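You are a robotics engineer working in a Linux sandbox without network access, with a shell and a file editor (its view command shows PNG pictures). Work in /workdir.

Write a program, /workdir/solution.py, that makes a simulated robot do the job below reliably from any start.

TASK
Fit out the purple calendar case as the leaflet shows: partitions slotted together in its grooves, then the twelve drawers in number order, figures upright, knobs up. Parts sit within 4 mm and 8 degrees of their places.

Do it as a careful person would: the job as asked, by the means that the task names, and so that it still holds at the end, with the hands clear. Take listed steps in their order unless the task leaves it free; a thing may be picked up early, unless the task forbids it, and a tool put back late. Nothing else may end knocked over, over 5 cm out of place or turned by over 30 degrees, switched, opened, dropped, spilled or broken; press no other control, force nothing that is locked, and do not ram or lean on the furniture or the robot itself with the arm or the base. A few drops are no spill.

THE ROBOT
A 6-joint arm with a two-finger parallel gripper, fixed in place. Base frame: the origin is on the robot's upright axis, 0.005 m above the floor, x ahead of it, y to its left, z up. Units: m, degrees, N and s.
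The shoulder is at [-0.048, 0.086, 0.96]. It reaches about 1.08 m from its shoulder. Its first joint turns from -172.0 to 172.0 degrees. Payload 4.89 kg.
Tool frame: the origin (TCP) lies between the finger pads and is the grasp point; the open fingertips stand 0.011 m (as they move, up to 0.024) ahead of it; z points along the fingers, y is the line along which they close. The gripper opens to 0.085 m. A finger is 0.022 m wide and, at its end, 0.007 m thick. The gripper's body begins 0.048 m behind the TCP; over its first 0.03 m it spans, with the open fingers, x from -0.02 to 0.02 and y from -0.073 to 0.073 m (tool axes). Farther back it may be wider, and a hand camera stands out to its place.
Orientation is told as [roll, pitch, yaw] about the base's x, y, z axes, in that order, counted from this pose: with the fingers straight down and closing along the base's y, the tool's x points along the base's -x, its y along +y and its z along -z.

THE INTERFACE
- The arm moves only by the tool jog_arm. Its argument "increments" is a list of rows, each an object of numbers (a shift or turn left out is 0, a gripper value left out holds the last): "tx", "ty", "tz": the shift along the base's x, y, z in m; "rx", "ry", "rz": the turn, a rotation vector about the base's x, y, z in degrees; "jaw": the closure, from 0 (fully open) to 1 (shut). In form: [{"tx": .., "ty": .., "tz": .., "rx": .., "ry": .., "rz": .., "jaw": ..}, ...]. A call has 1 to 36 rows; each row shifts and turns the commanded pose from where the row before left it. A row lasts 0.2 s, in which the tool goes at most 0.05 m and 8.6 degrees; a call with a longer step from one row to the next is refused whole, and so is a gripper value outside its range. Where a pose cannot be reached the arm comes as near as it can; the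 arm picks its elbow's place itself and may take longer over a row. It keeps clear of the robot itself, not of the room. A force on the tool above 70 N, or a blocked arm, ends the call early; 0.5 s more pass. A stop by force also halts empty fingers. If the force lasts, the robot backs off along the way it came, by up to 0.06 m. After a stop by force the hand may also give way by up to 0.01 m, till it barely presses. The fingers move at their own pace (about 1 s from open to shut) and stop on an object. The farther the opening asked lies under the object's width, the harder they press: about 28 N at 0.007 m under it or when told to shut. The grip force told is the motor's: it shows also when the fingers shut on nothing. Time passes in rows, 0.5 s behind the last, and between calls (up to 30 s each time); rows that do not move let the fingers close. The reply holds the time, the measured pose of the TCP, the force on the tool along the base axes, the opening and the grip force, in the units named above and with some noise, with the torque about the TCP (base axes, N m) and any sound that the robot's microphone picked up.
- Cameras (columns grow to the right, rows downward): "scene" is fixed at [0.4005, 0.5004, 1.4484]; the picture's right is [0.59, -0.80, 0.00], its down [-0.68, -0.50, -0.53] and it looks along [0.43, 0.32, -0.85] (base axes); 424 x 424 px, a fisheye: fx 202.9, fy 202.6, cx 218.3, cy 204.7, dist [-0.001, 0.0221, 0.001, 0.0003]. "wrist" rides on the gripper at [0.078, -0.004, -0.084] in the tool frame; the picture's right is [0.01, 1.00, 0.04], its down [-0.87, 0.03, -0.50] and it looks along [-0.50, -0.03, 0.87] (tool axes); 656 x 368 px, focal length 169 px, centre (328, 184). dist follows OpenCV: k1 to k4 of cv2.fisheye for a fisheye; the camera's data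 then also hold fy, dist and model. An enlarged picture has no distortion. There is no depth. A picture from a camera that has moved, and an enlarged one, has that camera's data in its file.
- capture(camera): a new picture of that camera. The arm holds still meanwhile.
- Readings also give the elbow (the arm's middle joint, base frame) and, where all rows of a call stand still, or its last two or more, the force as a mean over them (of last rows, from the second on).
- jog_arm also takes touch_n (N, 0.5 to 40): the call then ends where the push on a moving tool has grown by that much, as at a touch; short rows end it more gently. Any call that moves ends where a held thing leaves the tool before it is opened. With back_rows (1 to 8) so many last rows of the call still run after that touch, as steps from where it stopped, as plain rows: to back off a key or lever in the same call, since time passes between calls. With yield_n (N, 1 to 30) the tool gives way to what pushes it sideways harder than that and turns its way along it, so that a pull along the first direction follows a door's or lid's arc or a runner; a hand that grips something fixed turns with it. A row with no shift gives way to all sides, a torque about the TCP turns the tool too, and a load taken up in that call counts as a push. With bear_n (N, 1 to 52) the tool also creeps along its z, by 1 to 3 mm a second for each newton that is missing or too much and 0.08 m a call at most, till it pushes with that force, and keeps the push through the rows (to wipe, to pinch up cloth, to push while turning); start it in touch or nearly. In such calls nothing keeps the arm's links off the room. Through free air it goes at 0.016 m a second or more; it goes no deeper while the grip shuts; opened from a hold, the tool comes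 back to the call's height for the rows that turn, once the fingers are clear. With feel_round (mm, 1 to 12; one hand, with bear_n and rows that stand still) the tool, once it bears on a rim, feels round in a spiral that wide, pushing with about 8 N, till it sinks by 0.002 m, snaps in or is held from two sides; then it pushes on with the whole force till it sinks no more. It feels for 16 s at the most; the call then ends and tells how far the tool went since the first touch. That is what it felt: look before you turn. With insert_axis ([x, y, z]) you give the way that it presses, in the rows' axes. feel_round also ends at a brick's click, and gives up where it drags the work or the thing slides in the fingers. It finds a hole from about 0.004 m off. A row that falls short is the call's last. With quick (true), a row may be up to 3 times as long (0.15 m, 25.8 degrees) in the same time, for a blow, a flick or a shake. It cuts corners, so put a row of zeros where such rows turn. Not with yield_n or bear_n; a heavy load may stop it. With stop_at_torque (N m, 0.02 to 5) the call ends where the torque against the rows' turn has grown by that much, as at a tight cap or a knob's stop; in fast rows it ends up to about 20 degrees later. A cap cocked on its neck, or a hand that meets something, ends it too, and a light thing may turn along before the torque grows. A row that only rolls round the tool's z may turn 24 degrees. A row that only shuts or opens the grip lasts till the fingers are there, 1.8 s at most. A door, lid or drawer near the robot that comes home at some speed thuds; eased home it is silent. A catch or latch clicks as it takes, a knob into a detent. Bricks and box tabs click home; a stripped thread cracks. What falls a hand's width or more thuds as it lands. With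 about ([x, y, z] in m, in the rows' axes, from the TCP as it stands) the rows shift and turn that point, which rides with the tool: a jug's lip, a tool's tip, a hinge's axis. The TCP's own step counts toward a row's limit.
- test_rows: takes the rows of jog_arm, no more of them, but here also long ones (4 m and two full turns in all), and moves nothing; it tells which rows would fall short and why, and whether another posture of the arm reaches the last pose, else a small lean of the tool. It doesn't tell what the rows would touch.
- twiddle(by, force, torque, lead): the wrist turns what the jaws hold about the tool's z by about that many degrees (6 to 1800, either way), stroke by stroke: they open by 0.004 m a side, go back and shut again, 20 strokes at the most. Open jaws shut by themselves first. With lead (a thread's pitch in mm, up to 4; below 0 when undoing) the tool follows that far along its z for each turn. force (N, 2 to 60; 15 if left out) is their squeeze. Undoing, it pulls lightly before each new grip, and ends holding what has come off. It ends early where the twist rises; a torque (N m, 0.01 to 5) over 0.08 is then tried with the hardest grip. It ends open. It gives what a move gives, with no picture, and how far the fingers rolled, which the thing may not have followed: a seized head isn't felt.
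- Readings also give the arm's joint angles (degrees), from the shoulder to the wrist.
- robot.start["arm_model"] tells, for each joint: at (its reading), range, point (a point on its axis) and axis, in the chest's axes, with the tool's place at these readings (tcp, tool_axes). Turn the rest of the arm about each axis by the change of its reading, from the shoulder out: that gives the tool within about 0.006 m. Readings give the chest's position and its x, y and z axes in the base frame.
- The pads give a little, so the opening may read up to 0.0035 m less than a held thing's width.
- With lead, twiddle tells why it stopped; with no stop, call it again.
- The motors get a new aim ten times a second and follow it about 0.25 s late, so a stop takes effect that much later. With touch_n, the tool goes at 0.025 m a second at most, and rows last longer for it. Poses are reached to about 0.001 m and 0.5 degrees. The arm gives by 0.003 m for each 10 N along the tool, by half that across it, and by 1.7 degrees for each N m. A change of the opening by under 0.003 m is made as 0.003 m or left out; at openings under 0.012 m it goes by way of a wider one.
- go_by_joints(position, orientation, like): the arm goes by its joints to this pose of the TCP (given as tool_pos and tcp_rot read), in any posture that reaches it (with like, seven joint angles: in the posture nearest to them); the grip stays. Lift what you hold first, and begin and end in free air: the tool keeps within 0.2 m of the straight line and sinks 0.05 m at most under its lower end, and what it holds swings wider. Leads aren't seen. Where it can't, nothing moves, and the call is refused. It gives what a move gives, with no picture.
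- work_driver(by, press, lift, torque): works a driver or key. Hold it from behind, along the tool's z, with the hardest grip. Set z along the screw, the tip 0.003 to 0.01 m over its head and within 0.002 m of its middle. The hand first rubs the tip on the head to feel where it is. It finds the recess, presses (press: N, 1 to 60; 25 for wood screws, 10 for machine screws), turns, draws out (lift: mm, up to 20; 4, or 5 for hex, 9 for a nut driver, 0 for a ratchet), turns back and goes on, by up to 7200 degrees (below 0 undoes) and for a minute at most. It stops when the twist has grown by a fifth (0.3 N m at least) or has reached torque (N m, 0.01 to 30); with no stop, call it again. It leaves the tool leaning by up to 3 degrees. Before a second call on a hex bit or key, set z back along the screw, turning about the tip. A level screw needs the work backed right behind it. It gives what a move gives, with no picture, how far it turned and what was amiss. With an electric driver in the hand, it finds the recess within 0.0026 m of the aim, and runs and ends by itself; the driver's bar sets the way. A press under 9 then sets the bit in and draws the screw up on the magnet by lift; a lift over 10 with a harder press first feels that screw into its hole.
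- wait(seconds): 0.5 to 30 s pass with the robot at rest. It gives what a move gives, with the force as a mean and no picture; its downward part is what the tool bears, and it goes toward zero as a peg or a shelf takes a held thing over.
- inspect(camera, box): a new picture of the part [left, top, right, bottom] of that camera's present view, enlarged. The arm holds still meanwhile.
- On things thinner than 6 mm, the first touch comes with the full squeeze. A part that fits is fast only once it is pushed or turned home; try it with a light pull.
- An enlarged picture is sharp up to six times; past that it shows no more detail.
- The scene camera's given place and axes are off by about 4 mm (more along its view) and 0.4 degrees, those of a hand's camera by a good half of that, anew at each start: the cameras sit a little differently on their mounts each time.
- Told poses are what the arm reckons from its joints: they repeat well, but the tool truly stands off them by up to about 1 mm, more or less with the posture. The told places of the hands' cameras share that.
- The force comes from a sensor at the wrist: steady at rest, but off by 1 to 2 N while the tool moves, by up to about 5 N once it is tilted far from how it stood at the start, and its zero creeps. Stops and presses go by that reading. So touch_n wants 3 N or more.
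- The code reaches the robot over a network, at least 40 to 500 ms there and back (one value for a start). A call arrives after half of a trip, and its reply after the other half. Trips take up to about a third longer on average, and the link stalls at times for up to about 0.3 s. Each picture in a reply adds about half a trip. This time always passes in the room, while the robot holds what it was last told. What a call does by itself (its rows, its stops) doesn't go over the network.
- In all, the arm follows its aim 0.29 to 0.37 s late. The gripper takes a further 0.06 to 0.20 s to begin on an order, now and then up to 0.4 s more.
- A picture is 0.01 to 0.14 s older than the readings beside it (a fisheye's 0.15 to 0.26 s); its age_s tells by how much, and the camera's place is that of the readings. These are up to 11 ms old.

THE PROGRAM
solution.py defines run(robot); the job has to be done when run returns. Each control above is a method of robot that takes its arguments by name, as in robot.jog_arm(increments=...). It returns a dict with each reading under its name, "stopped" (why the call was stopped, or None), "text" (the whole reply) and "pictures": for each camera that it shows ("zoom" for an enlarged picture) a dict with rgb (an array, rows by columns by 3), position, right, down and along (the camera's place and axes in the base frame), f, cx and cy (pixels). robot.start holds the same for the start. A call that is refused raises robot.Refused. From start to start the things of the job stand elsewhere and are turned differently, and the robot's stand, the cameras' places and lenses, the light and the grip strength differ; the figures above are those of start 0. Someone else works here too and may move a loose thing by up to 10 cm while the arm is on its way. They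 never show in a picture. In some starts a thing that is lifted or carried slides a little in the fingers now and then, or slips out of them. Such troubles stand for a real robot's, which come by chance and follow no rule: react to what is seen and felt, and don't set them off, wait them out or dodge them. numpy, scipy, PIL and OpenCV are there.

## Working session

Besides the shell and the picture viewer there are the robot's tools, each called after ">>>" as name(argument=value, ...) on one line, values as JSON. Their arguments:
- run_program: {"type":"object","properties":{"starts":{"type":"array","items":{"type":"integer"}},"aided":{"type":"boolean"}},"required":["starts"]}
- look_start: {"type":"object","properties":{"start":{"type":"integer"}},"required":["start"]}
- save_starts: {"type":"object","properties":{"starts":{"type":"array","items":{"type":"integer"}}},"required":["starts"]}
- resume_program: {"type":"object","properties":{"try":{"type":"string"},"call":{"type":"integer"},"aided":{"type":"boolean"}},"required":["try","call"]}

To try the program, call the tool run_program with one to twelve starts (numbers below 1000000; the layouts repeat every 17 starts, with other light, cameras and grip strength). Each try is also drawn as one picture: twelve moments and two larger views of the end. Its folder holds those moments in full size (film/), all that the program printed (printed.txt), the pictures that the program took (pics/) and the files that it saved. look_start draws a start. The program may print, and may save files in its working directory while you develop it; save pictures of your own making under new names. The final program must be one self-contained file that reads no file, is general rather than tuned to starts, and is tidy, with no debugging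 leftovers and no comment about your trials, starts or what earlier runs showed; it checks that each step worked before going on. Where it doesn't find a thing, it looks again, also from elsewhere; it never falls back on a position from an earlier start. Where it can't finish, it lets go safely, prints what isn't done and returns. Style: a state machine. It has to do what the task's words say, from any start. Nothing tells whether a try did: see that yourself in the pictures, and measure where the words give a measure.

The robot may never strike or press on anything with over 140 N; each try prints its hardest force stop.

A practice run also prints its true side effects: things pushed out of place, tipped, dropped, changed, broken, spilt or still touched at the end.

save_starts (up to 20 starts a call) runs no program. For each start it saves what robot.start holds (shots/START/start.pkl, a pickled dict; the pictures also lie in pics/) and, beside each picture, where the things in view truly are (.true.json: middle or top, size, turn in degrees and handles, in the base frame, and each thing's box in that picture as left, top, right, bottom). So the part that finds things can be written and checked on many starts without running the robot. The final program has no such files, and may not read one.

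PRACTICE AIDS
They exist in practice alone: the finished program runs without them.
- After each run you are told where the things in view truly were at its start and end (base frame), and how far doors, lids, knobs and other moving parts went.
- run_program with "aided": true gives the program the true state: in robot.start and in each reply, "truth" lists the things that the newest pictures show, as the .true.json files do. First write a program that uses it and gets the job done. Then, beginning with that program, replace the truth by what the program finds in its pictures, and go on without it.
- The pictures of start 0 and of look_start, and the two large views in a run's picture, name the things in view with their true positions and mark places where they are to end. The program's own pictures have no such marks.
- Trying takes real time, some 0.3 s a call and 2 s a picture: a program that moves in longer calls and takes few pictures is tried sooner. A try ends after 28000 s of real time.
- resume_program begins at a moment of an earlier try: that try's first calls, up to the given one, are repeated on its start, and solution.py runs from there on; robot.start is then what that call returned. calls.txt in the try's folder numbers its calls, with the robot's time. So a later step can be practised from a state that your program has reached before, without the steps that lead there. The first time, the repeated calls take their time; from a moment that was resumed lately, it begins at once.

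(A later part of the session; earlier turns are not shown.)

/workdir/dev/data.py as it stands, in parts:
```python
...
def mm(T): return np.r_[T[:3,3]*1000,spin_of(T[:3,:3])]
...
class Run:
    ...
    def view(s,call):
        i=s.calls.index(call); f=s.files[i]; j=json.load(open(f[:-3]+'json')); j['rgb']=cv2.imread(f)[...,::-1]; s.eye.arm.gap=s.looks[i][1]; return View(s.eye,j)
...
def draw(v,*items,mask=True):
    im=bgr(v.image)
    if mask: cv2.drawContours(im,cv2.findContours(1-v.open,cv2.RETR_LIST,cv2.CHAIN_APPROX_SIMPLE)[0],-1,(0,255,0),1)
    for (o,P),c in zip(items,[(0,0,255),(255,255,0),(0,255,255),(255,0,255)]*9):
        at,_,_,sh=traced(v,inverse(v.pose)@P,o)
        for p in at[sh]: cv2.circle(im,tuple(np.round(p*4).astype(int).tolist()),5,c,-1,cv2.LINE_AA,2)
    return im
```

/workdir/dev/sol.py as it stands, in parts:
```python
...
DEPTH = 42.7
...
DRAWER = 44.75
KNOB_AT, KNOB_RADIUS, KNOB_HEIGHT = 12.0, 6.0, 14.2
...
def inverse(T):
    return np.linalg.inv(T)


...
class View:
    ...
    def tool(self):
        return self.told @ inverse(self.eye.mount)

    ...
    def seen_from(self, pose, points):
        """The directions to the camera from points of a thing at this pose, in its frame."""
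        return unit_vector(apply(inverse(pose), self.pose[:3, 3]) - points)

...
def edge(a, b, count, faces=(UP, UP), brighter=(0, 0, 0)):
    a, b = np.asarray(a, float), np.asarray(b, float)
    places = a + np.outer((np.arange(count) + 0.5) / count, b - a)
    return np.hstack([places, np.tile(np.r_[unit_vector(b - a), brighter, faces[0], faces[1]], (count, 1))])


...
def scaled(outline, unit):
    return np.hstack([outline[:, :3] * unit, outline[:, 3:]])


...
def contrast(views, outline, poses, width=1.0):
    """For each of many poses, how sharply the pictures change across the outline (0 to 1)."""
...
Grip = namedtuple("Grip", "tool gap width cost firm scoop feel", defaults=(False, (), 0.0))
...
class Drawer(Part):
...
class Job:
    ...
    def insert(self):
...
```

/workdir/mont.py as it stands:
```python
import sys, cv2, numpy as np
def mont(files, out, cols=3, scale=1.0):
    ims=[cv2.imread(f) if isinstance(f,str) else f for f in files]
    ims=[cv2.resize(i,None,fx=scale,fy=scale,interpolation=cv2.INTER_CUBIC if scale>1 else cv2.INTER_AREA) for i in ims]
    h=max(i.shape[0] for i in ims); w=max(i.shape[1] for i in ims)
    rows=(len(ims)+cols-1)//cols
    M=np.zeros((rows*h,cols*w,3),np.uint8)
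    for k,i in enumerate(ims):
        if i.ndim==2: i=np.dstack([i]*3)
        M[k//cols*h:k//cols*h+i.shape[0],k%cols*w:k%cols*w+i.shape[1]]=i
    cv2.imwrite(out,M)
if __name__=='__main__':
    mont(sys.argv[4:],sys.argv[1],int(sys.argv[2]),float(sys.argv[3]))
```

>>> run_program(starts=[220,221,222,224,225,226,228,229,231,232], aided=true)

```text
start 220: the program ran to its end; ended at 927 s after 492 calls; force stops 0; side effects: none; picture: runs/017_start220/film.png
truly, at the start (base frame, m): purple calendar case middle [0.735, 0.316, 0.763], turned -77.0 degrees; long partition middle [0.695, 0.599, 0.766], turned -88.0 degrees; long partition middle [0.74, 0.601, 0.766], turned -88.0 degrees; short partition middle [0.785, 0.603, 0.766], turned 92.0 degrees; short partition middle [0.831, 0.604, 0.766], turned 92.0 degrees; short partition middle [0.876, 0.606, 0.766], turned 92.0 degrees; day one drawer middle [0.712, -0.08, 0.768], turned 29.0 degrees; day two drawer middle [0.755, 0.069, 0.768], turned -101.0 degrees; day three drawer middle [0.928, -0.081, 0.768], turned 95.0 degrees; day four drawer middle [0.6, 0.063, 0.768], turned 56.0 degrees; day five drawer middle [0.599, 0.155, 0.768], turned -55.0 degrees; day six drawer middle [0.627, -0.139, 0.768], turned 108.0 degrees; day seven drawer middle [0.889, 0.147, 0.768], turned 179.0 degrees; day eight drawer middle [0.874, 0.399, 0.768], turned -125.0 degrees; day nine drawer middle [0.876, 0.071, 0.768], turned 132.0 degrees; day ten drawer middle [0.699, 0.142, 0.768], turned -82.0 degrees
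truly, at the end (base frame, m): purple calendar case middle [0.736, 0.316, 0.763], turned -77.0 degrees; long partition middle [0.761, 0.322, 0.764], turned -77.0 degrees; long partition middle [0.711, 0.311, 0.764], turned 103.0 degrees; short partition middle [0.748, 0.266, 0.764], turned -167.0 degrees; short partition middle [0.736, 0.317, 0.764], turned -166.0 degrees; short partition middle [0.724, 0.367, 0.764], turned -167.0 degrees; day one drawer middle [0.769, 0.403, 0.772], turned -76.0 degrees; day two drawer middle [0.78, 0.354, 0.772], turned -76.0 degrees; day three drawer middle [0.791, 0.303, 0.772], turned -77.0 degrees; day four drawer middle [0.804, 0.254, 0.772], turned -76.0 degrees; day five drawer middle [0.718, 0.391, 0.772], turned -76.0 degrees; day six drawer middle [0.73, 0.342, 0.772], turned -77.0 degrees; day seven drawer middle [0.742, 0.291, 0.772], turned -77.0 degrees; day eight drawer middle [0.754, 0.241, 0.772], turned -76.0 degrees; day nine drawer middle [0.668, 0.379, 0.772], turned -77.0 degrees; day ten drawer middle [0.68, 0.329, 0.772], turned -77.0 degrees

start 221: the program ran to its end; ended at 939 s after 569 calls; force stops 0; side effects: none; picture: runs/017_start221/film.png
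truly, at the start (base frame, m): purple calendar case middle [0.697, 0.336, 0.76], turned -157.0 degrees; long partition middle [0.638, 0.575, 0.764], turned -70.0 degrees; long partition middle [0.682, 0.591, 0.764], turned -70.0 degrees; short partition middle [0.725, 0.607, 0.764], turned 110.0 degrees; short partition middle [0.769, 0.623, 0.764], turned 110.0 degrees; short partition middle [0.812, 0.639, 0.764], turned 110.0 degrees; day one drawer middle [0.679, -0.13, 0.765], turned -102.0 degrees; day two drawer middle [0.846, 0.05, 0.765], turned -139.0 degrees; day three drawer middle [0.826, -0.033, 0.765], turned -128.0 degrees; day four drawer middle [0.871, 0.233, 0.765], turned -90.0 degrees; day five drawer middle [0.803, 0.15, 0.765], turned -54.0 degrees; day six drawer middle [0.908, -0.067, 0.765], turned 170.0 degrees; day seven drawer middle [0.903, 0.16, 0.765], turned 178.0 degrees; day eight drawer middle [0.589, 0.083, 0.765], turned -1.0 degrees; day nine drawer middle [0.909, 0.32, 0.765], turned -104.0 degrees; day ten drawer middle [0.694, 0.175, 0.765], turned -64.0 degrees
truly, at the end (base frame, m): purple calendar case middle [0.697, 0.337, 0.76], turned -157.0 degrees; long partition middle [0.708, 0.313, 0.762], turned 23.0 degrees; long partition middle [0.687, 0.361, 0.762], turned 23.0 degrees; short partition middle [0.649, 0.316, 0.762], turned 113.0 degrees; short partition middle [0.697, 0.337, 0.762], turned 113.0 degrees; short partition middle [0.745, 0.357, 0.762], turned 113.0 degrees; day one drawer middle [0.79, 0.32, 0.769], turned -157.0 degrees; day two drawer middle [0.742, 0.298, 0.769], turned -157.0 degrees; day three drawer middle [0.695, 0.278, 0.769], turned -157.0 degrees; day four drawer middle [0.646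, 0.257, 0.769], turned -157.0 degrees; day five drawer middle [0.769, 0.368, 0.769], turned -157.0 degrees; day six drawer middle [0.721, 0.346, 0.769], turned -157.0 degrees; day seven drawer middle [0.673, 0.326, 0.769], turned -157.0 degrees; day eight drawer middle [0.624, 0.306, 0.769], turned -157.0 degrees; day nine drawer middle [0.749, 0.415, 0.769], turned -156.0 degrees; day ten drawer middle [0.702, 0.395, 0.769], turned -156.0 degrees

start 222: the program ran to its end; ended at 1132 s after 553 calls; force stops 0; side effects: none; picture: runs/017_start222/film.png
truly, at the start (base frame, m): purple calendar case middle [0.677, 0.255, 0.771], turned -103.0 degrees; long partition middle [0.677, 0.567, 0.775], turned -102.0 degrees; long partition middle [0.718, 0.558, 0.775], turned -102.0 degrees; short partition middle [0.76, 0.55, 0.775], turned 78.0 degrees; short partition middle [0.801, 0.541, 0.775], turned 78.0 degrees; short partition middle [0.842, 0.533, 0.775], turned 78.0 degrees; day one drawer middle [0.832, 0.354, 0.776], turned 163.0 degrees; day two drawer middle [0.559, 0.064, 0.776], turned 78.0 degrees; day three drawer middle [0.549, -0.12, 0.776], turned 15.0 degrees; day four drawer middle [0.557, -0.022, 0.776], turned -149.0 degrees; day five drawer middle [0.793, -0.081, 0.776], turned 157.0 degrees; day six drawer middle [0.686, 0.013, 0.776], turned -71.0 degrees; day seven drawer middle [0.799, 0.036, 0.776], turned 120.0 degrees; day eight drawer middle [0.812, 0.171, 0.776], turned 120.0 degrees; day nine drawer middle [0.534, 0.401, 0.776], turned -169.0 degrees; day ten drawer middle [0.688, -0.169, 0.776], turned -8.0 degrees
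truly, at the end (base frame, m): purple calendar case middle [0.677, 0.254, 0.771], turned -103.0 degrees; long partition middle [0.7, 0.249, 0.773], turned -104.0 degrees; long partition middle [0.654, 0.26, 0.773], turned -104.0 degrees; short partition middle [0.665, 0.208, 0.773], turned -13.0 degrees; short partition middle [0.677, 0.255, 0.773], turned -13.0 degrees; short partition middle [0.688, 0.301, 0.773], turned 166.0 degrees; day one drawer middle [0.741, 0.313, 0.779], turned -104.0 degrees; day two drawer middle [0.729, 0.266, 0.779], turned -103.0 degrees; day three drawer middle [0.719, 0.22, 0.779], turned -103.0 degrees; day four drawer middle [0.707, 0.173, 0.779], turned -103.0 degrees; day five drawer middle [0.694, 0.325, 0.779], turned -104.0 degrees; day six drawer middle [0.683, 0.278, 0.779], turned -103.0 degrees; day seven drawer middle [0.672, 0.232, 0.779], turned -103.0 degrees; day eight drawer middle [0.66, 0.185, 0.779], turned -104.0 degrees; day nine drawer middle [0.648, 0.335, 0.779], turned -103.0 degrees; day ten drawer middle [0.636, 0.289, 0.779], turned -103.0 degrees

start 224: the program ran to its end; ended at 1040 s after 550 calls; force stops 0; side effects: none; picture: runs/017_start224/film.png
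truly, at the start (base frame, m): purple calendar case middle [0.689, 0.121, 0.754], turned -99.0 degrees; long partition middle [0.58, 0.491, 0.758], turned -121.0 degrees; long partition middle [0.617, 0.468, 0.758], turned -121.0 degrees; short partition middle [0.655, 0.445, 0.758], turned 59.0 degrees; short partition middle [0.693, 0.422, 0.758], turned 59.0 degrees; short partition middle [0.745, 0.377, 0.752], turned 60.0 degrees; day one drawer middle [0.502, -0.196, 0.759], turned -137.0 degrees; day two drawer middle [0.698, -0.04, 0.759], turned -53.0 degrees; day three drawer middle [0.738, -0.119, 0.759], turned -74.0 degrees; day four drawer middle [0.688, -0.325, 0.759], turned -134.0 degrees; day five drawer middle [0.835, -0.262, 0.759], turned 75.0 degrees; day six drawer middle [0.752, -0.262, 0.759], turned -3.0 degrees; day seven drawer middle [0.831, 0.203, 0.759], turned 112.0 degrees; day eight drawer middle [0.984, -0.126, 0.759], turned -177.0 degrees; day nine drawer middle [0.529, 0.209, 0.759], turned -72.0 degrees; day ten drawer middle [0.553, -0.027, 0.759], turned 145.0 degrees
truly, at the end (base frame, m): purple calendar case middle [0.689, 0.121, 0.754], turned -100.0 degrees; long partition middle [0.713, 0.117, 0.756], turned -100.0 degrees; long partition middle [0.664, 0.126, 0.756], turned -100.0 degrees; short partition middle [0.681, 0.072, 0.756], turned -10.0 degrees; short partition middle [0.689, 0.121, 0.756], turned -10.0 degrees; short partition middle [0.697, 0.171, 0.756], turned -10.0 degrees; day one drawer middle [0.751, 0.187, 0.763], turned -99.0 degrees; day two drawer middle [0.742, 0.137, 0.763], turned -100.0 degrees; day three drawer middle [0.734, 0.088, 0.763], turned -99.0 degrees; day four drawer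 middle [0.726, 0.039, 0.763], turned -99.0 degrees; day five drawer middle [0.701, 0.195, 0.763], turned -100.0 degrees; day six drawer middle [0.693, 0.146, 0.763], turned -99.0 degrees; day seven drawer middle [0.684, 0.097, 0.763], turned -100.0 degrees; day eight drawer middle [0.676, 0.047, 0.763], turned -100.0 degrees; day nine drawer middle [0.653, 0.203, 0.763], turned -99.0 degrees; day ten drawer middle [0.644, 0.155, 0.763], turned -100.0 degrees

start 225: the program ran to its end; ended at 1116 s after 589 calls; force stops 0; side effects: none; picture: runs/017_start225/film.png
truly, at the start (base frame, m): purple calendar case middle [0.749, 0.146, 0.769], turned -174.0 degrees; long partition middle [0.54, 0.367, 0.773], turned -93.0 degrees; long partition middle [0.583, 0.365, 0.773], turned -93.0 degrees; short partition middle [0.626, 0.364, 0.773], turned 87.0 degrees; short partition middle [0.669, 0.362, 0.773], turned 87.0 degrees; short partition middle [0.712, 0.36, 0.773], turned 87.0 degrees; day one drawer middle [0.818, -0.164, 0.774], turned -2.0 degrees; day two drawer middle [0.587, 0.034, 0.774], turned 160.0 degrees; day three drawer middle [0.577, -0.185, 0.774], turned 112.0 degrees; day four drawer middle [0.495, -0.366, 0.774], turned 62.0 degrees; day five drawer middle [0.648, -0.19, 0.774], turned -101.0 degrees; day six drawer middle [0.783, 0.0, 0.774], turned -107.0 degrees; day seven drawer middle [0.485, -0.228, 0.774], turned -153.0 degrees; day eight drawer middle [0.496, 0.072, 0.774], turned 171.0 degrees; day nine drawer middle [0.658, 0.002, 0.774], turned 113.0 degrees; day ten drawer middle [0.652, -0.083, 0.774], turned 155.0 degrees
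truly, at the end (base frame, m): purple calendar case middle [0.75, 0.144, 0.769], turned -174.0 degrees; long partition middle [0.752, 0.119, 0.771], turned -174.0 degrees; long partition middle [0.747, 0.168, 0.771], turned -174.0 degrees; short partition middle [0.701, 0.139, 0.771], turned -84.0 degrees; short partition middle [0.749, 0.144, 0.771], turned -84.0 degrees; short partition middle [0.798, 0.149, 0.771], turned -84.0 degrees; day one drawer middle [0.827, 0.103, 0.778], turned -174.0 degrees; day two drawer middle [0.779, 0.097, 0.778], turned -174.0 degrees; day three drawer middle [0.73, 0.092, 0.778], turned -174.0 degrees; day four drawer middle [0.681, 0.087, 0.778], turned -174.0 degrees; day five drawer middle [0.822, 0.151, 0.778], turned -174.0 degrees; day six drawer middle [0.775, 0.147, 0.778], turned -174.0 degrees; day seven drawer middle [0.726, 0.141, 0.778], turned -174.0 degrees; day eight drawer middle [0.677, 0.136, 0.778], turned -174.0 degrees; day nine drawer middle [0.817, 0.2, 0.778], turned -174.0 degrees; day ten drawer middle [0.768, 0.195, 0.778], turned -173.0 degrees

start 226: the program ran to its end; ended at 1046 s after 475 calls; force stops 0; side effects: none; picture: runs/017_start226/film.png
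truly, at the start (base frame, m): purple calendar case middle [0.721, 0.321, 0.755], turned -89.0 degrees; long partition middle [0.582, 0.596, 0.759], turned -105.0 degrees; long partition middle [0.627, 0.585, 0.759], turned -105.0 degrees; short partition middle [0.671, 0.573, 0.759], turned 75.0 degrees; short partition middle [0.715, 0.561, 0.759], turned 75.0 degrees; short partition middle [0.759, 0.55, 0.759], turned 75.0 degrees; day one drawer middle [0.563, 0.141, 0.76], turned -27.0 degrees; day two drawer middle [0.911, 0.353, 0.76], turned 16.0 degrees; day three drawer middle [0.593, 0.224, 0.76], turned 104.0 degrees; day four drawer middle [1.023, 0.034, 0.76], turned -54.0 degrees; day five drawer middle [0.732, -0.031, 0.76], turned -35.0 degrees; day six drawer middle [0.946, -0.12, 0.76], turned -11.0 degrees; day seven drawer middle [0.783, 0.141, 0.76], turned -134.0 degrees; day eight drawer middle [0.66, 0.09, 0.76], turned 102.0 degrees; day nine drawer middle [0.802, -0.148, 0.76], turned 73.0 degrees; day ten drawer middle [0.895, 0.06, 0.76], turned -152.0 degrees
truly, at the end (base frame, m): purple calendar case middle [0.721, 0.321, 0.755], turned -89.0 degrees; long partition middle [0.747, 0.321, 0.757], turned 91.0 degrees; long partition middle [0.696, 0.32, 0.757], turned 91.0 degrees; short partition middle [0.723, 0.269, 0.757], turned 1.0 degrees; short partition middle [0.722, 0.321, 0.757], turned 1.0 degrees; short partition middle [0.721, 0.373, 0.757], turned 1.0 degrees; day one drawer middle [0.772, 0.4, 0.764], turned -89.0 degrees; day two drawer middle [0.773, 0.347, 0.764], turned -89.0 degrees; day three drawer middle [0.774, 0.297, 0.764], turned -89.0 degrees; day four drawer middle [0.776, 0.243, 0.764], turned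 -89.0 degrees; day five drawer middle [0.72, 0.398, 0.764], turned -89.0 degrees; day six drawer middle [0.721, 0.346, 0.764], turned -89.0 degrees; day seven drawer middle [0.722, 0.294, 0.764], turned -89.0 degrees; day eight drawer middle [0.723, 0.242, 0.764], turned -89.0 degrees; day nine drawer middle [0.669, 0.398, 0.764], turned -89.0 degrees; day ten drawer middle [0.669, 0.345, 0.764], turned -88.0 degrees

start 228: the program ran to its end; ended at 1014 s after 505 calls; force stops 0; side effects: none; picture: runs/017_start228/film.png
truly, at the start (base frame, m): purple calendar case middle [0.744, 0.237, 0.768], turned -98.0 degrees; long partition middle [0.708, 0.518, 0.771], turned -97.0 degrees; long partition middle [0.747, 0.496, 0.771], turned -97.0 degrees; short partition middle [0.79, 0.495, 0.771], turned 83.0 degrees; short partition middle [0.833, 0.49, 0.771], turned 83.0 degrees; short partition middle [0.875, 0.485, 0.771], turned 83.0 degrees; day one drawer middle [0.924, 0.319, 0.772], turned -9.0 degrees; day two drawer middle [0.933, 0.058, 0.772], turned 175.0 degrees; day three drawer middle [0.707, 0.024, 0.772], turned 48.0 degrees; day four drawer middle [0.63, -0.055, 0.772], turned -56.0 degrees; day five drawer middle [0.84, -0.101, 0.772], turned -156.0 degrees; day six drawer middle [0.707, -0.26, 0.772], turned -136.0 degrees; day seven drawer middle [0.578, 0.258, 0.772], turned 179.0 degrees; day eight drawer middle [0.879, 0.168, 0.772], turned 60.0 degrees; day nine drawer middle [0.85, 0.055, 0.772], turned -137.0 degrees; day ten drawer middle [0.977, -0.072, 0.772], turned 179.0 degrees
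truly, at the end (base frame, m): purple calendar case middle [0.743, 0.237, 0.768], turned -98.0 degrees; long partition middle [0.766, 0.234, 0.769], turned -98.0 degrees; long partition middle [0.719, 0.241, 0.769], turned -98.0 degrees; short partition middle [0.736, 0.189, 0.769], turned -8.0 degrees; short partition middle [0.743, 0.237, 0.769], turned 172.0 degrees; short partition middle [0.75, 0.285, 0.769], turned 172.0 degrees; day one drawer middle [0.801, 0.302, 0.776], turned -98.0 degrees; day two drawer middle [0.794, 0.254, 0.776], turned -98.0 degrees; day three drawer middle [0.787, 0.207, 0.776], turned -98.0 degrees; day four drawer middle [0.78, 0.159, 0.776], turned -98.0 degrees; day five drawer middle [0.754, 0.309, 0.776], turned -99.0 degrees; day six drawer middle [0.746, 0.26, 0.776], turned -98.0 degrees; day seven drawer middle [0.738, 0.213, 0.776], turned -98.0 degrees; day eight drawer middle [0.732, 0.165, 0.776], turned -98.0 degrees; day nine drawer middle [0.706, 0.315, 0.776], turned -99.0 degrees; day ten drawer middle [0.699, 0.268, 0.776], turned -98.0 degrees

start 229: the program ran to its end; ended at 910 s after 498 calls; force stops 0; side effects: none; picture: runs/017_start229/film.png
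truly, at the start (base frame, m): purple calendar case middle [0.753, 0.232, 0.756], turned -171.0 degrees; long partition middle [0.624, 0.469, 0.76], turned -113.0 degrees; long partition middle [0.655, 0.432, 0.76], turned -113.0 degrees; short partition middle [0.704, 0.436, 0.76], turned 67.0 degrees; short partition middle [0.744, 0.419, 0.76], turned 67.0 degrees; short partition middle [0.784, 0.403, 0.76], turned 67.0 degrees; day one drawer middle [0.812, 0.058, 0.761], turned 52.0 degrees; day two drawer middle [0.534, -0.1, 0.761], turned 173.0 degrees; day three drawer middle [0.785, -0.138, 0.761], turned 53.0 degrees; day four drawer middle [0.833, -0.009, 0.761], turned 102.0 degrees; day five drawer middle [0.731, 0.029, 0.761], turned -93.0 degrees; day six drawer middle [0.734, -0.081, 0.761], turned -140.0 degrees; day seven drawer middle [0.62, -0.085, 0.761], turned 113.0 degrees; day eight drawer middle [0.606, 0.013, 0.761], turned -90.0 degrees; day nine drawer middle [0.521, 0.121, 0.761], turned 93.0 degrees; day ten drawer middle [0.659, -0.179, 0.761], turned 36.0 degrees
truly, at the end (base frame, m): purple calendar case middle [0.754, 0.232, 0.756], turned -171.0 degrees; long partition middle [0.758, 0.208, 0.758], turned -171.0 degrees; long partition middle [0.75, 0.256, 0.758], turned -171.0 degrees; short partition middle [0.706, 0.224, 0.758], turned -81.0 degrees; short partition middle [0.754, 0.232, 0.758], turned -81.0 degrees; short partition middle [0.802, 0.24, 0.758], turned -81.0 degrees; day one drawer middle [0.834, 0.194, 0.765], turned -172.0 degrees; day two drawer middle [0.785, 0.187, 0.765], turned -171.0 degrees; day three drawer middle [0.737, 0.179, 0.765], turned -172.0 degrees; day four drawer middle [0.688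, 0.172, 0.765], turned -172.0 degrees; day five drawer middle [0.826, 0.243, 0.765], turned -171.0 degrees; day six drawer middle [0.778, 0.235, 0.765], turned -171.0 degrees; day seven drawer middle [0.73, 0.228, 0.765], turned -171.0 degrees; day eight drawer middle [0.681, 0.221, 0.765], turned -172.0 degrees; day nine drawer middle [0.819, 0.291, 0.765], turned -172.0 degrees; day ten drawer middle [0.65, -0.186, 0.761], turned 28.0 degrees

start 231: the program ran to its end; ended at 1070 s after 501 calls; force stops 0; side effects: none; picture: runs/017_start231/film.png
truly, at the start (base frame, m): purple calendar case middle [0.693, 0.275, 0.772], turned 118.0 degrees; long partition middle [0.574, 0.601, 0.776], turned -110.0 degrees; long partition middle [0.616, 0.587, 0.776], turned -110.0 degrees; short partition middle [0.657, 0.572, 0.776], turned 70.0 degrees; short partition middle [0.698, 0.558, 0.776], turned 70.0 degrees; short partition middle [0.739, 0.543, 0.776], turned 70.0 degrees; day one drawer middle [0.749, 0.104, 0.777], turned -158.0 degrees; day two drawer middle [0.773, -0.074, 0.777], turned 77.0 degrees; day three drawer middle [0.991, -0.044, 0.777], turned 58.0 degrees; day four drawer middle [0.876, 0.284, 0.777], turned -118.0 degrees; day five drawer middle [0.914, 0.07, 0.777], turned 25.0 degrees; day six drawer middle [0.844, 0.182, 0.777], turned 92.0 degrees; day seven drawer middle [0.849, -0.012, 0.777], turned 91.0 degrees; day eight drawer middle [0.687, 0.02, 0.777], turned 69.0 degrees; day nine drawer middle [0.671, -0.086, 0.777], turned 179.0 degrees; day ten drawer middle [0.76, -0.152, 0.777], turned 47.0 degrees
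truly, at the end (base frame, m): purple calendar case middle [0.694, 0.275, 0.772], turned 118.0 degrees; long partition middle [0.672, 0.264, 0.774], turned 118.0 degrees; long partition middle [0.716, 0.287, 0.774], turned 118.0 degrees; short partition middle [0.671, 0.319, 0.774], turned 28.0 degrees; short partition middle [0.694, 0.275, 0.774], turned 28.0 degrees; short partition middle [0.717, 0.232, 0.774], turned 28.0 degrees; day one drawer middle [0.686, 0.187, 0.781], turned 118.0 degrees; day two drawer middle [0.663, 0.23, 0.781], turned 118.0 degrees; day three drawer middle [0.639, 0.274, 0.781], turned 118.0 degrees; day four drawer middle [0.617, 0.317, 0.781], turned 118.0 degrees; day five drawer middle [0.729, 0.211, 0.781], turned 120.0 degrees; day six drawer middle [0.706, 0.253, 0.781], turned 119.0 degrees; day seven drawer middle [0.683, 0.297, 0.781], turned 119.0 degrees; day eight drawer middle [0.66, 0.341, 0.781], turned 118.0 degrees; day nine drawer middle [0.773, 0.233, 0.781], turned 118.0 degrees; day ten drawer middle [0.749, 0.278, 0.781], turned 119.0 degrees

start 232: the program ran to its end; ended at 924 s after 483 calls; force stops 0; side effects: none; picture: runs/017_start232/film.png
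truly, at the start (base frame, m): purple calendar case middle [0.73, 0.296, 0.771], turned -85.0 degrees; long partition middle [0.712, 0.529, 0.774], turned -68.0 degrees; long partition middle [0.758, 0.541, 0.774], turned -68.0 degrees; short partition middle [0.796, 0.563, 0.774], turned 112.0 degrees; short partition middle [0.838, 0.581, 0.774], turned 112.0 degrees; short partition middle [0.879, 0.598, 0.774], turned 112.0 degrees; day one drawer middle [0.983, 0.005, 0.776], turned 39.0 degrees; day two drawer middle [0.866, 0.062, 0.776], turned -1.0 degrees; day three drawer middle [0.759, 0.092, 0.776], turned 95.0 degrees; day four drawer middle [0.855, -0.129, 0.776], turned -68.0 degrees; day five drawer middle [0.768, 0.028, 0.776], turned -94.0 degrees; day six drawer middle [0.691, -0.101, 0.776], turned 162.0 degrees; day seven drawer middle [0.668, 0.001, 0.776], turned 95.0 degrees; day eight drawer middle [0.648, 0.104, 0.776], turned 135.0 degrees; day nine drawer middle [0.594, 0.011, 0.776], turned -152.0 degrees; day ten drawer middle [0.888, 0.184, 0.776], turned -55.0 degrees
truly, at the end (base frame, m): purple calendar case middle [0.73, 0.296, 0.77], turned -85.0 degrees; long partition middle [0.755, 0.299, 0.772], turned -85.0 degrees; long partition middle [0.704, 0.294, 0.772], turned -85.0 degrees; short partition middle [0.734, 0.245, 0.772], turned -175.0 degrees; short partition middle [0.73, 0.296, 0.772], turned -175.0 degrees; short partition middle [0.725, 0.347, 0.772], turned -175.0 degrees; day one drawer middle [0.774, 0.377, 0.78], turned -84.0 degrees; day two drawer middle [0.778, 0.326, 0.78], turned -85.0 degrees; day three drawer middle [0.783, 0.275, 0.78], turned -85.0 degrees; day four drawer middle [0.788,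 0.224, 0.78], turned -85.0 degrees; day five drawer middle [0.723, 0.373, 0.78], turned -85.0 degrees; day six drawer middle [0.727, 0.322, 0.78], turned -85.0 degrees; day seven drawer middle [0.732, 0.271, 0.78], turned -85.0 degrees; day eight drawer middle [0.737, 0.22, 0.78], turned -85.0 degrees; day nine drawer middle [0.672, 0.368, 0.78], turned -85.0 degrees; day ten drawer middle [0.676, 0.317, 0.78], turned -85.0 degrees
```

```bash
cd /workdir; cat > dev/sum.sh <<'EOF'
#!/bin/bash
for d in /workdir/runs/$1_*; do echo "== ${d##*start}: $(grep -E "^[A-Z_]+: |^Not done|^The case|Error|Traceback" $d/printed.txt | sed -e 's/ partition/P/; s/drawer /d/g' | cut -c1-${2:-48} | uniq -c | sed -e 's/^ *1 //; s/^ *//' | tr '\n' '|')"; done
EOF
chmod +x dev/sum.sh; dev/sum.sh 017
```

```text
== 220: The case is fitted out.|
== 221: CHECK: a longP doesn't sit home|The case is fitted out.|
== 222: 2 CARRY: stopped in row 5: the held thing left the|INSERT: a shortP caught on an edge|The case is fitted out.|
== 224: CARRY: stopped in row 17: the held thing left th|CARRY: stopped in row 6: the held thing left the|The case is fitted out.|
== 225: CARRY: stopped in row 5: the held thing left the|CARRY: stopped in row 1: the held thing left the|4 INSERT: a shortP caught on an edge|The case is fitted out.|
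== 226: APPROACH: d3 isn't where it was|The case is fitted out.|
== 228: 10 INSPECT: the case isn't where it was|The case is fitted out.|
== 229: APPROACH: d8 isn't where it was|10 INSERT: d10 caught on an edge|Not done: d10, d11, d12|
== 231: INSERT: a longP caught on an edge|TAKE: d6 isn't between the fingers|The case is fitted out.|
== 232: The case is fitted out.|
```

```bash
cd /workdir && awk '/^choose.*drawer 10/{p=1} p' runs/017_start229/printed.txt | sed -e 's/array//g; s/  */ /g' | cut -c1-170 | head -32
```

```text
choose 402 402 ('drawer 10', False)
 refit 0.92 [ 0.32 0.24 -0.11 -0. -0. 0.09]
approach 402 405 CARRY firm c4 yaw-70/84 tilt0/0 lean0->0
take 405 411 0.012
 case True [ 0.03 0.17 -0.01]
 refit_held 0.87 [ 0.34 1.04 1.22 -2.01 -1.53 0.61]
carry 411 415 
 [call 419 stopped in row 5: the force on the tool changed by as much a [-0.6, -2.1, 1.4] [-0.11, -0.27, 0.02] 0.012 ]
insert 415 419 [-0.03 0.5 40.65 0.17 0.36 -0.21]
INSERT: drawer 10 caught on an edge
!! recover 419 drawer 10 0.012 [771.5 273.5 845.5]
recover 419 419 
 case True [-0.32 -0.3 -0.02]
 refit_held 0.83 [ 0.77 0.04 0.46 -1.08 -0.4 0.39]
carry 419 423 
 [call 427 stopped in row 5: the force on the tool changed by as much a [-1.5, -1.8, 1.9] [-0.22, -0.29, 0.04] 0.012 ]
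insert 423 427 [-0.34 0.67 40.84 0.1 0.19 0.12]
INSERT: drawer 10 caught on an edge
!! recover 427 drawer 10 0.012 [772.7 274.3 845.4]
recover 427 427 
 case True [-0.03 0.01 0.01]
 refit_held 0.81 [ 1.17 0.09 0.32 -0.52 -0.23 0.22]
carry 427 431 
 [call 435 stopped in row 4: the force on the tool changed by as much a [-0.4, -1.2, 0.6] [-0.06, -0.19, 0.04] 0.012 ]
insert 431 435 [-0.21 -0.56 42.12 -0.14 -0.53 0.02]
INSERT: drawer 10 caught on an edge
!! recover 435 drawer 10 0.012 [773.7 275.9 846.4]
recover 435 435 
 case True [ 0.12 -0.11 -0.01]
 refit_held 0.75 [ 1.52 0.31 0.55 -0.07 -0.48 0.54]
carry 435 439 
 [call 442 stopped in row 5: the force on the tool changed by as much a [-1.2, -1.2, 0.8] [-0.16, -0.28, 0.03] 0.012 ]
```

```bash
cd /workdir && cat > /tmp/h.py <<'EOF'
import sys; sys.path.insert(0,'/workdir/dev')
from data import *
R=Run('017_start229'); S=R.st['snaps']; d=Drawer(10,R.u); ims=[]
for c,key in ((415,(411,'carry')),(415,(415,'insert')),(423,(423,'insert')),(439,(439,'insert'))):
    v=R.view(c); ims.append(draw(v,(d.outline,v.tool@S[key]['hold'])))
mont(ims,'/tmp/m.png',2,1)
EOF
python3 /tmp/h.py; sed -n 1,160p src/40_fit.py
```

```text
# ---------------------------------------------------------------- fitting outlines to pictures
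# An outline has a row for each point on an edge: its place, the edge's direction, the direction in
# which the picture gets brighter (zero if unknown), and the normals of the two faces that meet there.

Fit = namedtuple("Fit", "pose quality")


def edge(a, b, count, faces=(UP, UP), brighter=(0, 0, 0)):
    a, b = np.asarray(a, float), np.asarray(b, float)
    places = a + np.outer((np.arange(count) + 0.5) / count, b - a)
    return np.hstack([places, np.tile(np.r_[unit_vector(b - a), brighter, faces[0], faces[1]], (count, 1))])


def box_outline(half, counts):
    """The twelve edges of a box that hangs below the origin."""
    rows, axes = [], np.eye(3)
    for i, a, b in product(range(3), (-1, 1), (-1, 1)):
        faces = axes[(i + 1) % 3] * a, axes[(i + 2) % 3] * b
        middle, along = (faces[0] + faces[1] - UP) * half, axes[i] * half * 0.92
        rows.append(edge(middle - along, middle + along, counts[i], faces))
    return np.vstack(rows)


def case_outline():
    """The rim: where the dark wall meets the light liner, and the mouths of the grooves."""
    rows = []
    for axis, side in product((0, 1), (-1, 1)):
        out, along, cells = np.eye(3)[axis] * side, np.eye(3)[1 - axis], 3 + axis
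        wall = out * (CASE_HALF[axis] - CASE_WALL)
        for k in range(cells):
            middle = wall + along * (k - (cells - 1) / 2) * PITCH
            rows.append(edge(middle - 19 * along, middle + 19 * along, 10, brighter=-out))
            for end in (-1, 1):
                if 0 <= k + end < cells:
                    mouth = middle + along * end * (PITCH / 2 - 3.8)
                    rows.append(edge(mouth, mouth - out * CASE_LINER, 1, brighter=-along * end))
    return np.vstack(rows)


def drawer_outline():
    return box_outline(np.array([DRAWER, DRAWER, DEPTH]) / 2, (14, 14, 10))


def slots_of(length):
    return PITCH * (np.array([-1.0, 0.0, 1.0]) if length == LONG else np.array([-0.5, 0.5]))


def partition_outline(length):
    """The board's edges without the slots' mouths and the cut lower corners."""
    rows = box_outline(np.array([length, BOARD, DEPTH]) / 2, (48, 3, 10))
    x, z = rows[:, 0], rows[:, 2]
    rows[z == 0, 6:9] = (UP - rows[:, 9:12] - rows[:, 12:15])[z == 0]
    slotted_side = z > -1 if length == LONG else z < 1 - DEPTH
    mouth = slotted_side & (np.abs(x[:, None] - slots_of(length)).min(1) < 6)
    return rows[~mouth & ~((np.abs(x) > length / 2 - 4) & (z < 6 - DEPTH))]


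def scaled(outline, unit):
    return np.hstack([outline[:, :3] * unit, outline[:, 3:]])


def traced(view, to_camera, outline):
    """An outline in the picture, for one transform to the camera or a stack of them.

    Returns its pixels, their normals, the sign of the step along these, and which points are in sight."""
    axes, origin = np.swapaxes(to_camera[..., :3, :3], -1, -2), to_camera[..., None, :3, 3]
    at, ahead, brighter = (view.pixels((outline[:, :3] + 1e-4 * d) @ axes + origin)
                           for d in (0, outline[:, 3:6], outline[:, 6:9]))
    normal = unit_vector(ahead - at)[..., ::-1] * (1, -1)
    sign = np.sign(np.round(((brighter - at) * normal).sum(-1), 9))
    sight = unit_vector(inverse(to_camera)[..., None, :3, 3] - outline[:, :3])
    facing = np.maximum((sight * outline[:, 9:12]).sum(-1), (sight * outline[:, 12:15]).sum(-1)) > 0.07
    return at, normal, sign, facing & view.shows(at + 2 * normal) & view.shows(at - 2 * normal)


def step_size(change, sign):
    return np.where(sign == 0, np.linalg.norm(change, axis=-1), np.maximum(change.sum(-1) * sign, 0) / 1.7)


def contrast(views, outline, poses, width=1.0):
    """For each of many poses, how sharply the pictures change across the outline (0 to 1)."""
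    total, count = 0, 0.05 * len(outline)
    for view in views:
        at, normal, sign, shown = traced(view, inverse(view.pose) @ poses, outline)
        one, other = (sample(view.image, at + side * width * normal) + 12 for side in (1, -1))
        step = step_size(np.log(one / other), sign)
        total, count = total + (shown * step / (step + 0.15)).sum(-1), count + shown.sum(-1)
    return total / count


def best_pose(views, outline, guess, width=1.0, **ranges):
    """The pose of best contrast among all that lie off the guess by the given shifts and turns."""
    axes = [ranges.get(name, [0.0]) for name in ("x", "y", "z", "rx", "ry", "rz")]
    x = np.stack(np.meshgrid(*axes), -1).reshape(-1, 6)
    steps = np.tile(np.eye(4), (len(x), 1, 1))
    steps[:, :3, 3], steps[:, :3, :3] = x[:, :3], Rotation.from_rotvec(x[:, 3:], degrees=True).as_matrix()
    scores = [contrast(views, outline, guess @ some, width) for some in np.array_split(steps, len(x) // 2000 + 1)]
    return guess @ steps[np.concatenate(scores).argmax()]


def find_edges(view, to_camera, outline, reach):
    """Looks across each edge for the step in colour.

    Returns the points in sight, the edges' normals in the picture, where along these the steps lie,
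    and whether there was a step at all."""
    at, normal, sign, shown = traced(view, to_camera, outline)
    points, at, normal, sign = outline[shown, :3], at[shown], normal[shown], sign[shown, None]
    along = normal[:, ::-1] * (1, -1)
    radius = np.clip(reach * view.f / np.maximum(apply(to_camera, points)[:, 2:], 0.05), 2, 60)
    widest = np.ceil(radius.max(initial=2)) + 1
    offsets = np.arange(-widest, widest + 0.1, 0.5)
    across = at[:, None] + normal[:, None] * offsets[:, None]
    profile = np.mean([sample(view.image, across + along[:, None] * k) for k in (-2, -1, 0, 1, 2)], axis=0)
    step = step_size(profile[:, 2:] - profile[:, :-2], sign)
    offsets, before, here, after = offsets[2:-2], step[:, :-2], step[:, 1:-1], step[:, 2:]
    usable = (here >= before) & (here > after) & (np.abs(offsets) <= radius) & view.shows(across[:, 2:-2])
    merit = usable * np.sqrt(here) * (1 - 0.5 * (offsets / radius) ** 2)
    best = np.arange(len(at)), merit.argmax(1)
    bend = np.minimum(before[best] - 2 * here[best] + after[best], -1e-6)
    found = (at * normal).sum(1) + offsets[best[1]] + np.clip(0.25 * (before[best] - after[best]) / bend, -0.5, 0.5)
    return points, normal, found, usable[best] & (here[best] > 2.5)


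def fit_outline(views, outline, place, spread, reaches):
    """Finds the values x for which place(x, i), the transform to camera i, lays the outline on its edges.

    The values are drawn toward zero according to their spread. Returns them and the share of the
    points in sight that lie on an edge."""
    spread = np.asarray(spread, float)
    x = np.zeros(len(spread))
    for reach in reaches:
        marks = [find_edges(view, place(x, i), outline, reach) for i, view in enumerate(views)]
        distinct = np.concatenate([mark[3] for mark in marks])
        if distinct.sum() < 12:
            return x, 0.0

        def misses(values):
            return np.concatenate([(view.pixels(apply(place(values, i), points)) * normal).sum(1) - found
                                   for i, (view, (points, normal, found, _)) in enumerate(zip(views, marks))])

        slopes = np.column_stack([(misses(x + d) - misses(x)) / 1e-4 for d in np.diag(spread) * 1e-4])
        for _ in range(6):
            miss = misses(x)
            noise = max(0.25, 1.5 * np.median(np.abs(miss[distinct])))
            weight = distinct / (1 + (miss / (2 * noise)) ** 2) ** 2 / (8 * noise ** 2)
            normal_matrix = slopes.T @ (slopes * weight[:, None]) + np.eye(len(x))
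            x = x - spread * np.linalg.solve(normal_matrix, slopes.T @ (weight * miss) + x / spread)
    return x, float(np.mean(distinct & (np.abs(misses(x)) < 1.2)))


def fit_pose(views, outline, guess, spread, reaches):
    """Refines a thing's pose. The spread is given along and about its own axes."""
    cameras = [inverse(view.pose) for view in views]

    def place(x, i):
        shift = x[3 + 3 * i:6 + 3 * i] if i else np.zeros(3)
        return cameras[i] @ frame(shift) @ guess @ nudge(x)

    x, quality = fit_outline(views, outline, place, np.r_[spread, [0.0003] * 3 * (len(views) - 1)], reaches)
    return Fit(guess @ nudge(x), quality)
```

View /tmp/m.png

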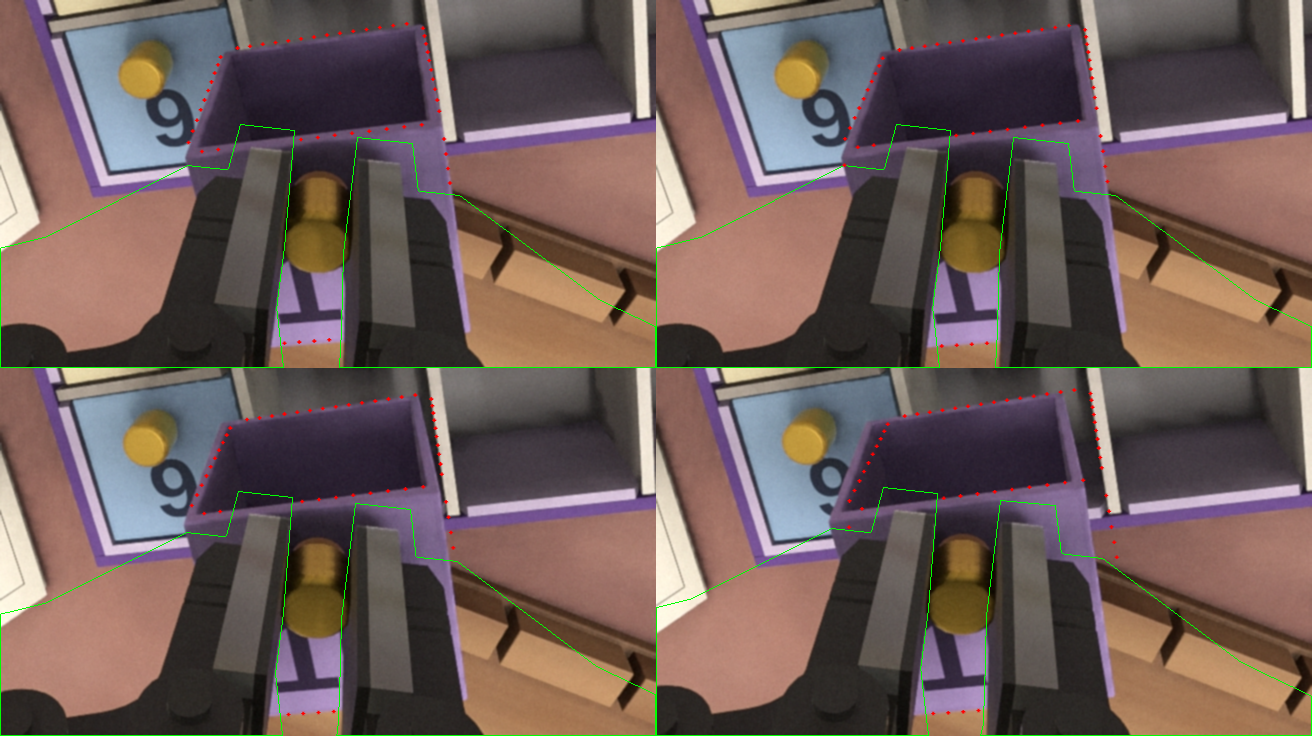

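```bash
cd /workdir && cat > dev/held.py <<'EOF'
import sys; sys.path.insert(0,'/workdir/dev')
from data import *
def helds(pat,drawers=True):
    for d in sorted(glob.glob('/workdir/runs/'+pat)):
        R=Run(os.path.basename(d)); S=R.st['snaps']; K=list(S)
        for a,b,c in zip(K,K[1:],K[2:]):
            if (a[1],b[1],c[1])==('take','carry','insert') and (S[b]['i']>4)==drawers:
                i=S[b]['i']; yield types.SimpleNamespace(name='%s:%d'%(d[-3:],i-4*drawers),call=c[0],view=R.view(c[0]),hold=S[b]['hold'],old=S[c]['hold'],u=R.u,i=i,grip=Grip(*S[b]['plan'][0]))
EOF
cat > /tmp/h2.py <<'EOF'
import sys; sys.path.insert(0,'/workdir/dev')
from held import *
H=list(helds('017_*')); print(len(H))
h=DRAWER/2; Y=((0,1,0),(0,1,0)); ins=np.arange(-1,5,0.25); acc={}
for s in H:
    P=s.view.tool@s.old
    if np.abs(mm(inverse(s.hold)@s.old)).max()>1: continue
    if s.view.seen_from(P,np.array([0,h*s.u,0]))[1]>0.25:
      for n,f in dict(side=lambda t:np.vstack([edge((k*(h-t),h,-6),(k*(h-t),h,6-DEPTH),10,Y) for k in(-1,1)]),top=lambda t:edge((-18,h,-t),(18,h,-t),20,Y),bot=lambda t:edge((-18,h,t-DEPTH),(18,h,t-DEPTH),20,Y)).items():
        acc.setdefault(n,[]).append([contrast([s.view],scaled(f(t),s.u),P,0.7) for t in ins])
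    acc.setdefault('knob',[]).append([[contrast([s.view],scaled(np.vstack([edge(*[(r*np.cos(b),KNOB_AT+r*np.sin(b),z) for b in (a-.01,a+.01)],1) for a in np.arange(0,6.28,.2)]),s.u),P,0.7) for r in np.arange(5.5,7.1,.25)] for z in np.arange(13,16,.5)])
print(ins)
for n,v in acc.items(): print(n,len(v),np.mean(v,0))
ims=[draw(s.view,mask=False)[:,150:510] for s in H[::8]][:12]; mont(ims,'/tmp/m.png',6,0.7)
EOF
python3 /tmp/h2.py
```

```text
118
[-1.   -0.75 -0.5  -0.25  0.    0.25  0.5   0.75  1.    1.25  1.5   1.75  2.    2.25  2.5   2.75  3.    3.25  3.5   3.75  4.    4.25  4.5   4.75]
knob 91 [[0.47 0.51 0.52 0.47 0.36 0.26 0.19]
 [0.56 0.53 0.47 0.38 0.3  0.24 0.2 ]
 [0.55 0.46 0.36 0.31 0.29 0.27 0.24]
 [0.44 0.38 0.34 0.31 0.29 0.28 0.27]
 [0.33 0.36 0.35 0.33 0.31 0.29 0.28]
 [0.22 0.29 0.34 0.34 0.32 0.31 0.29]]
side 2 [0.2  0.26 0.31 0.4  0.45 0.47 0.46 0.48 0.53 0.55 0.53 0.5  0.46 0.37 0.33 0.31 0.28 0.24 0.2  0.17 0.14 0.12 0.11 0.12]
top 2 [0.28 0.45 0.56 0.62 0.64 0.62 0.58 0.52 0.47 0.43 0.37 0.4  0.41 0.42 0.41 0.38 0.31 0.2  0.11 0.09 0.09 0.09 0.08 0.08]
bot 2 [0.69 0.72 0.73 0.74 0.74 0.72 0.7  0.67 0.61 0.54 0.43 0.36 0.44 0.51 0.57 0.6  0.61 0.6  0.58 0.55 0.51 0.46 0.4  0.34]
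```

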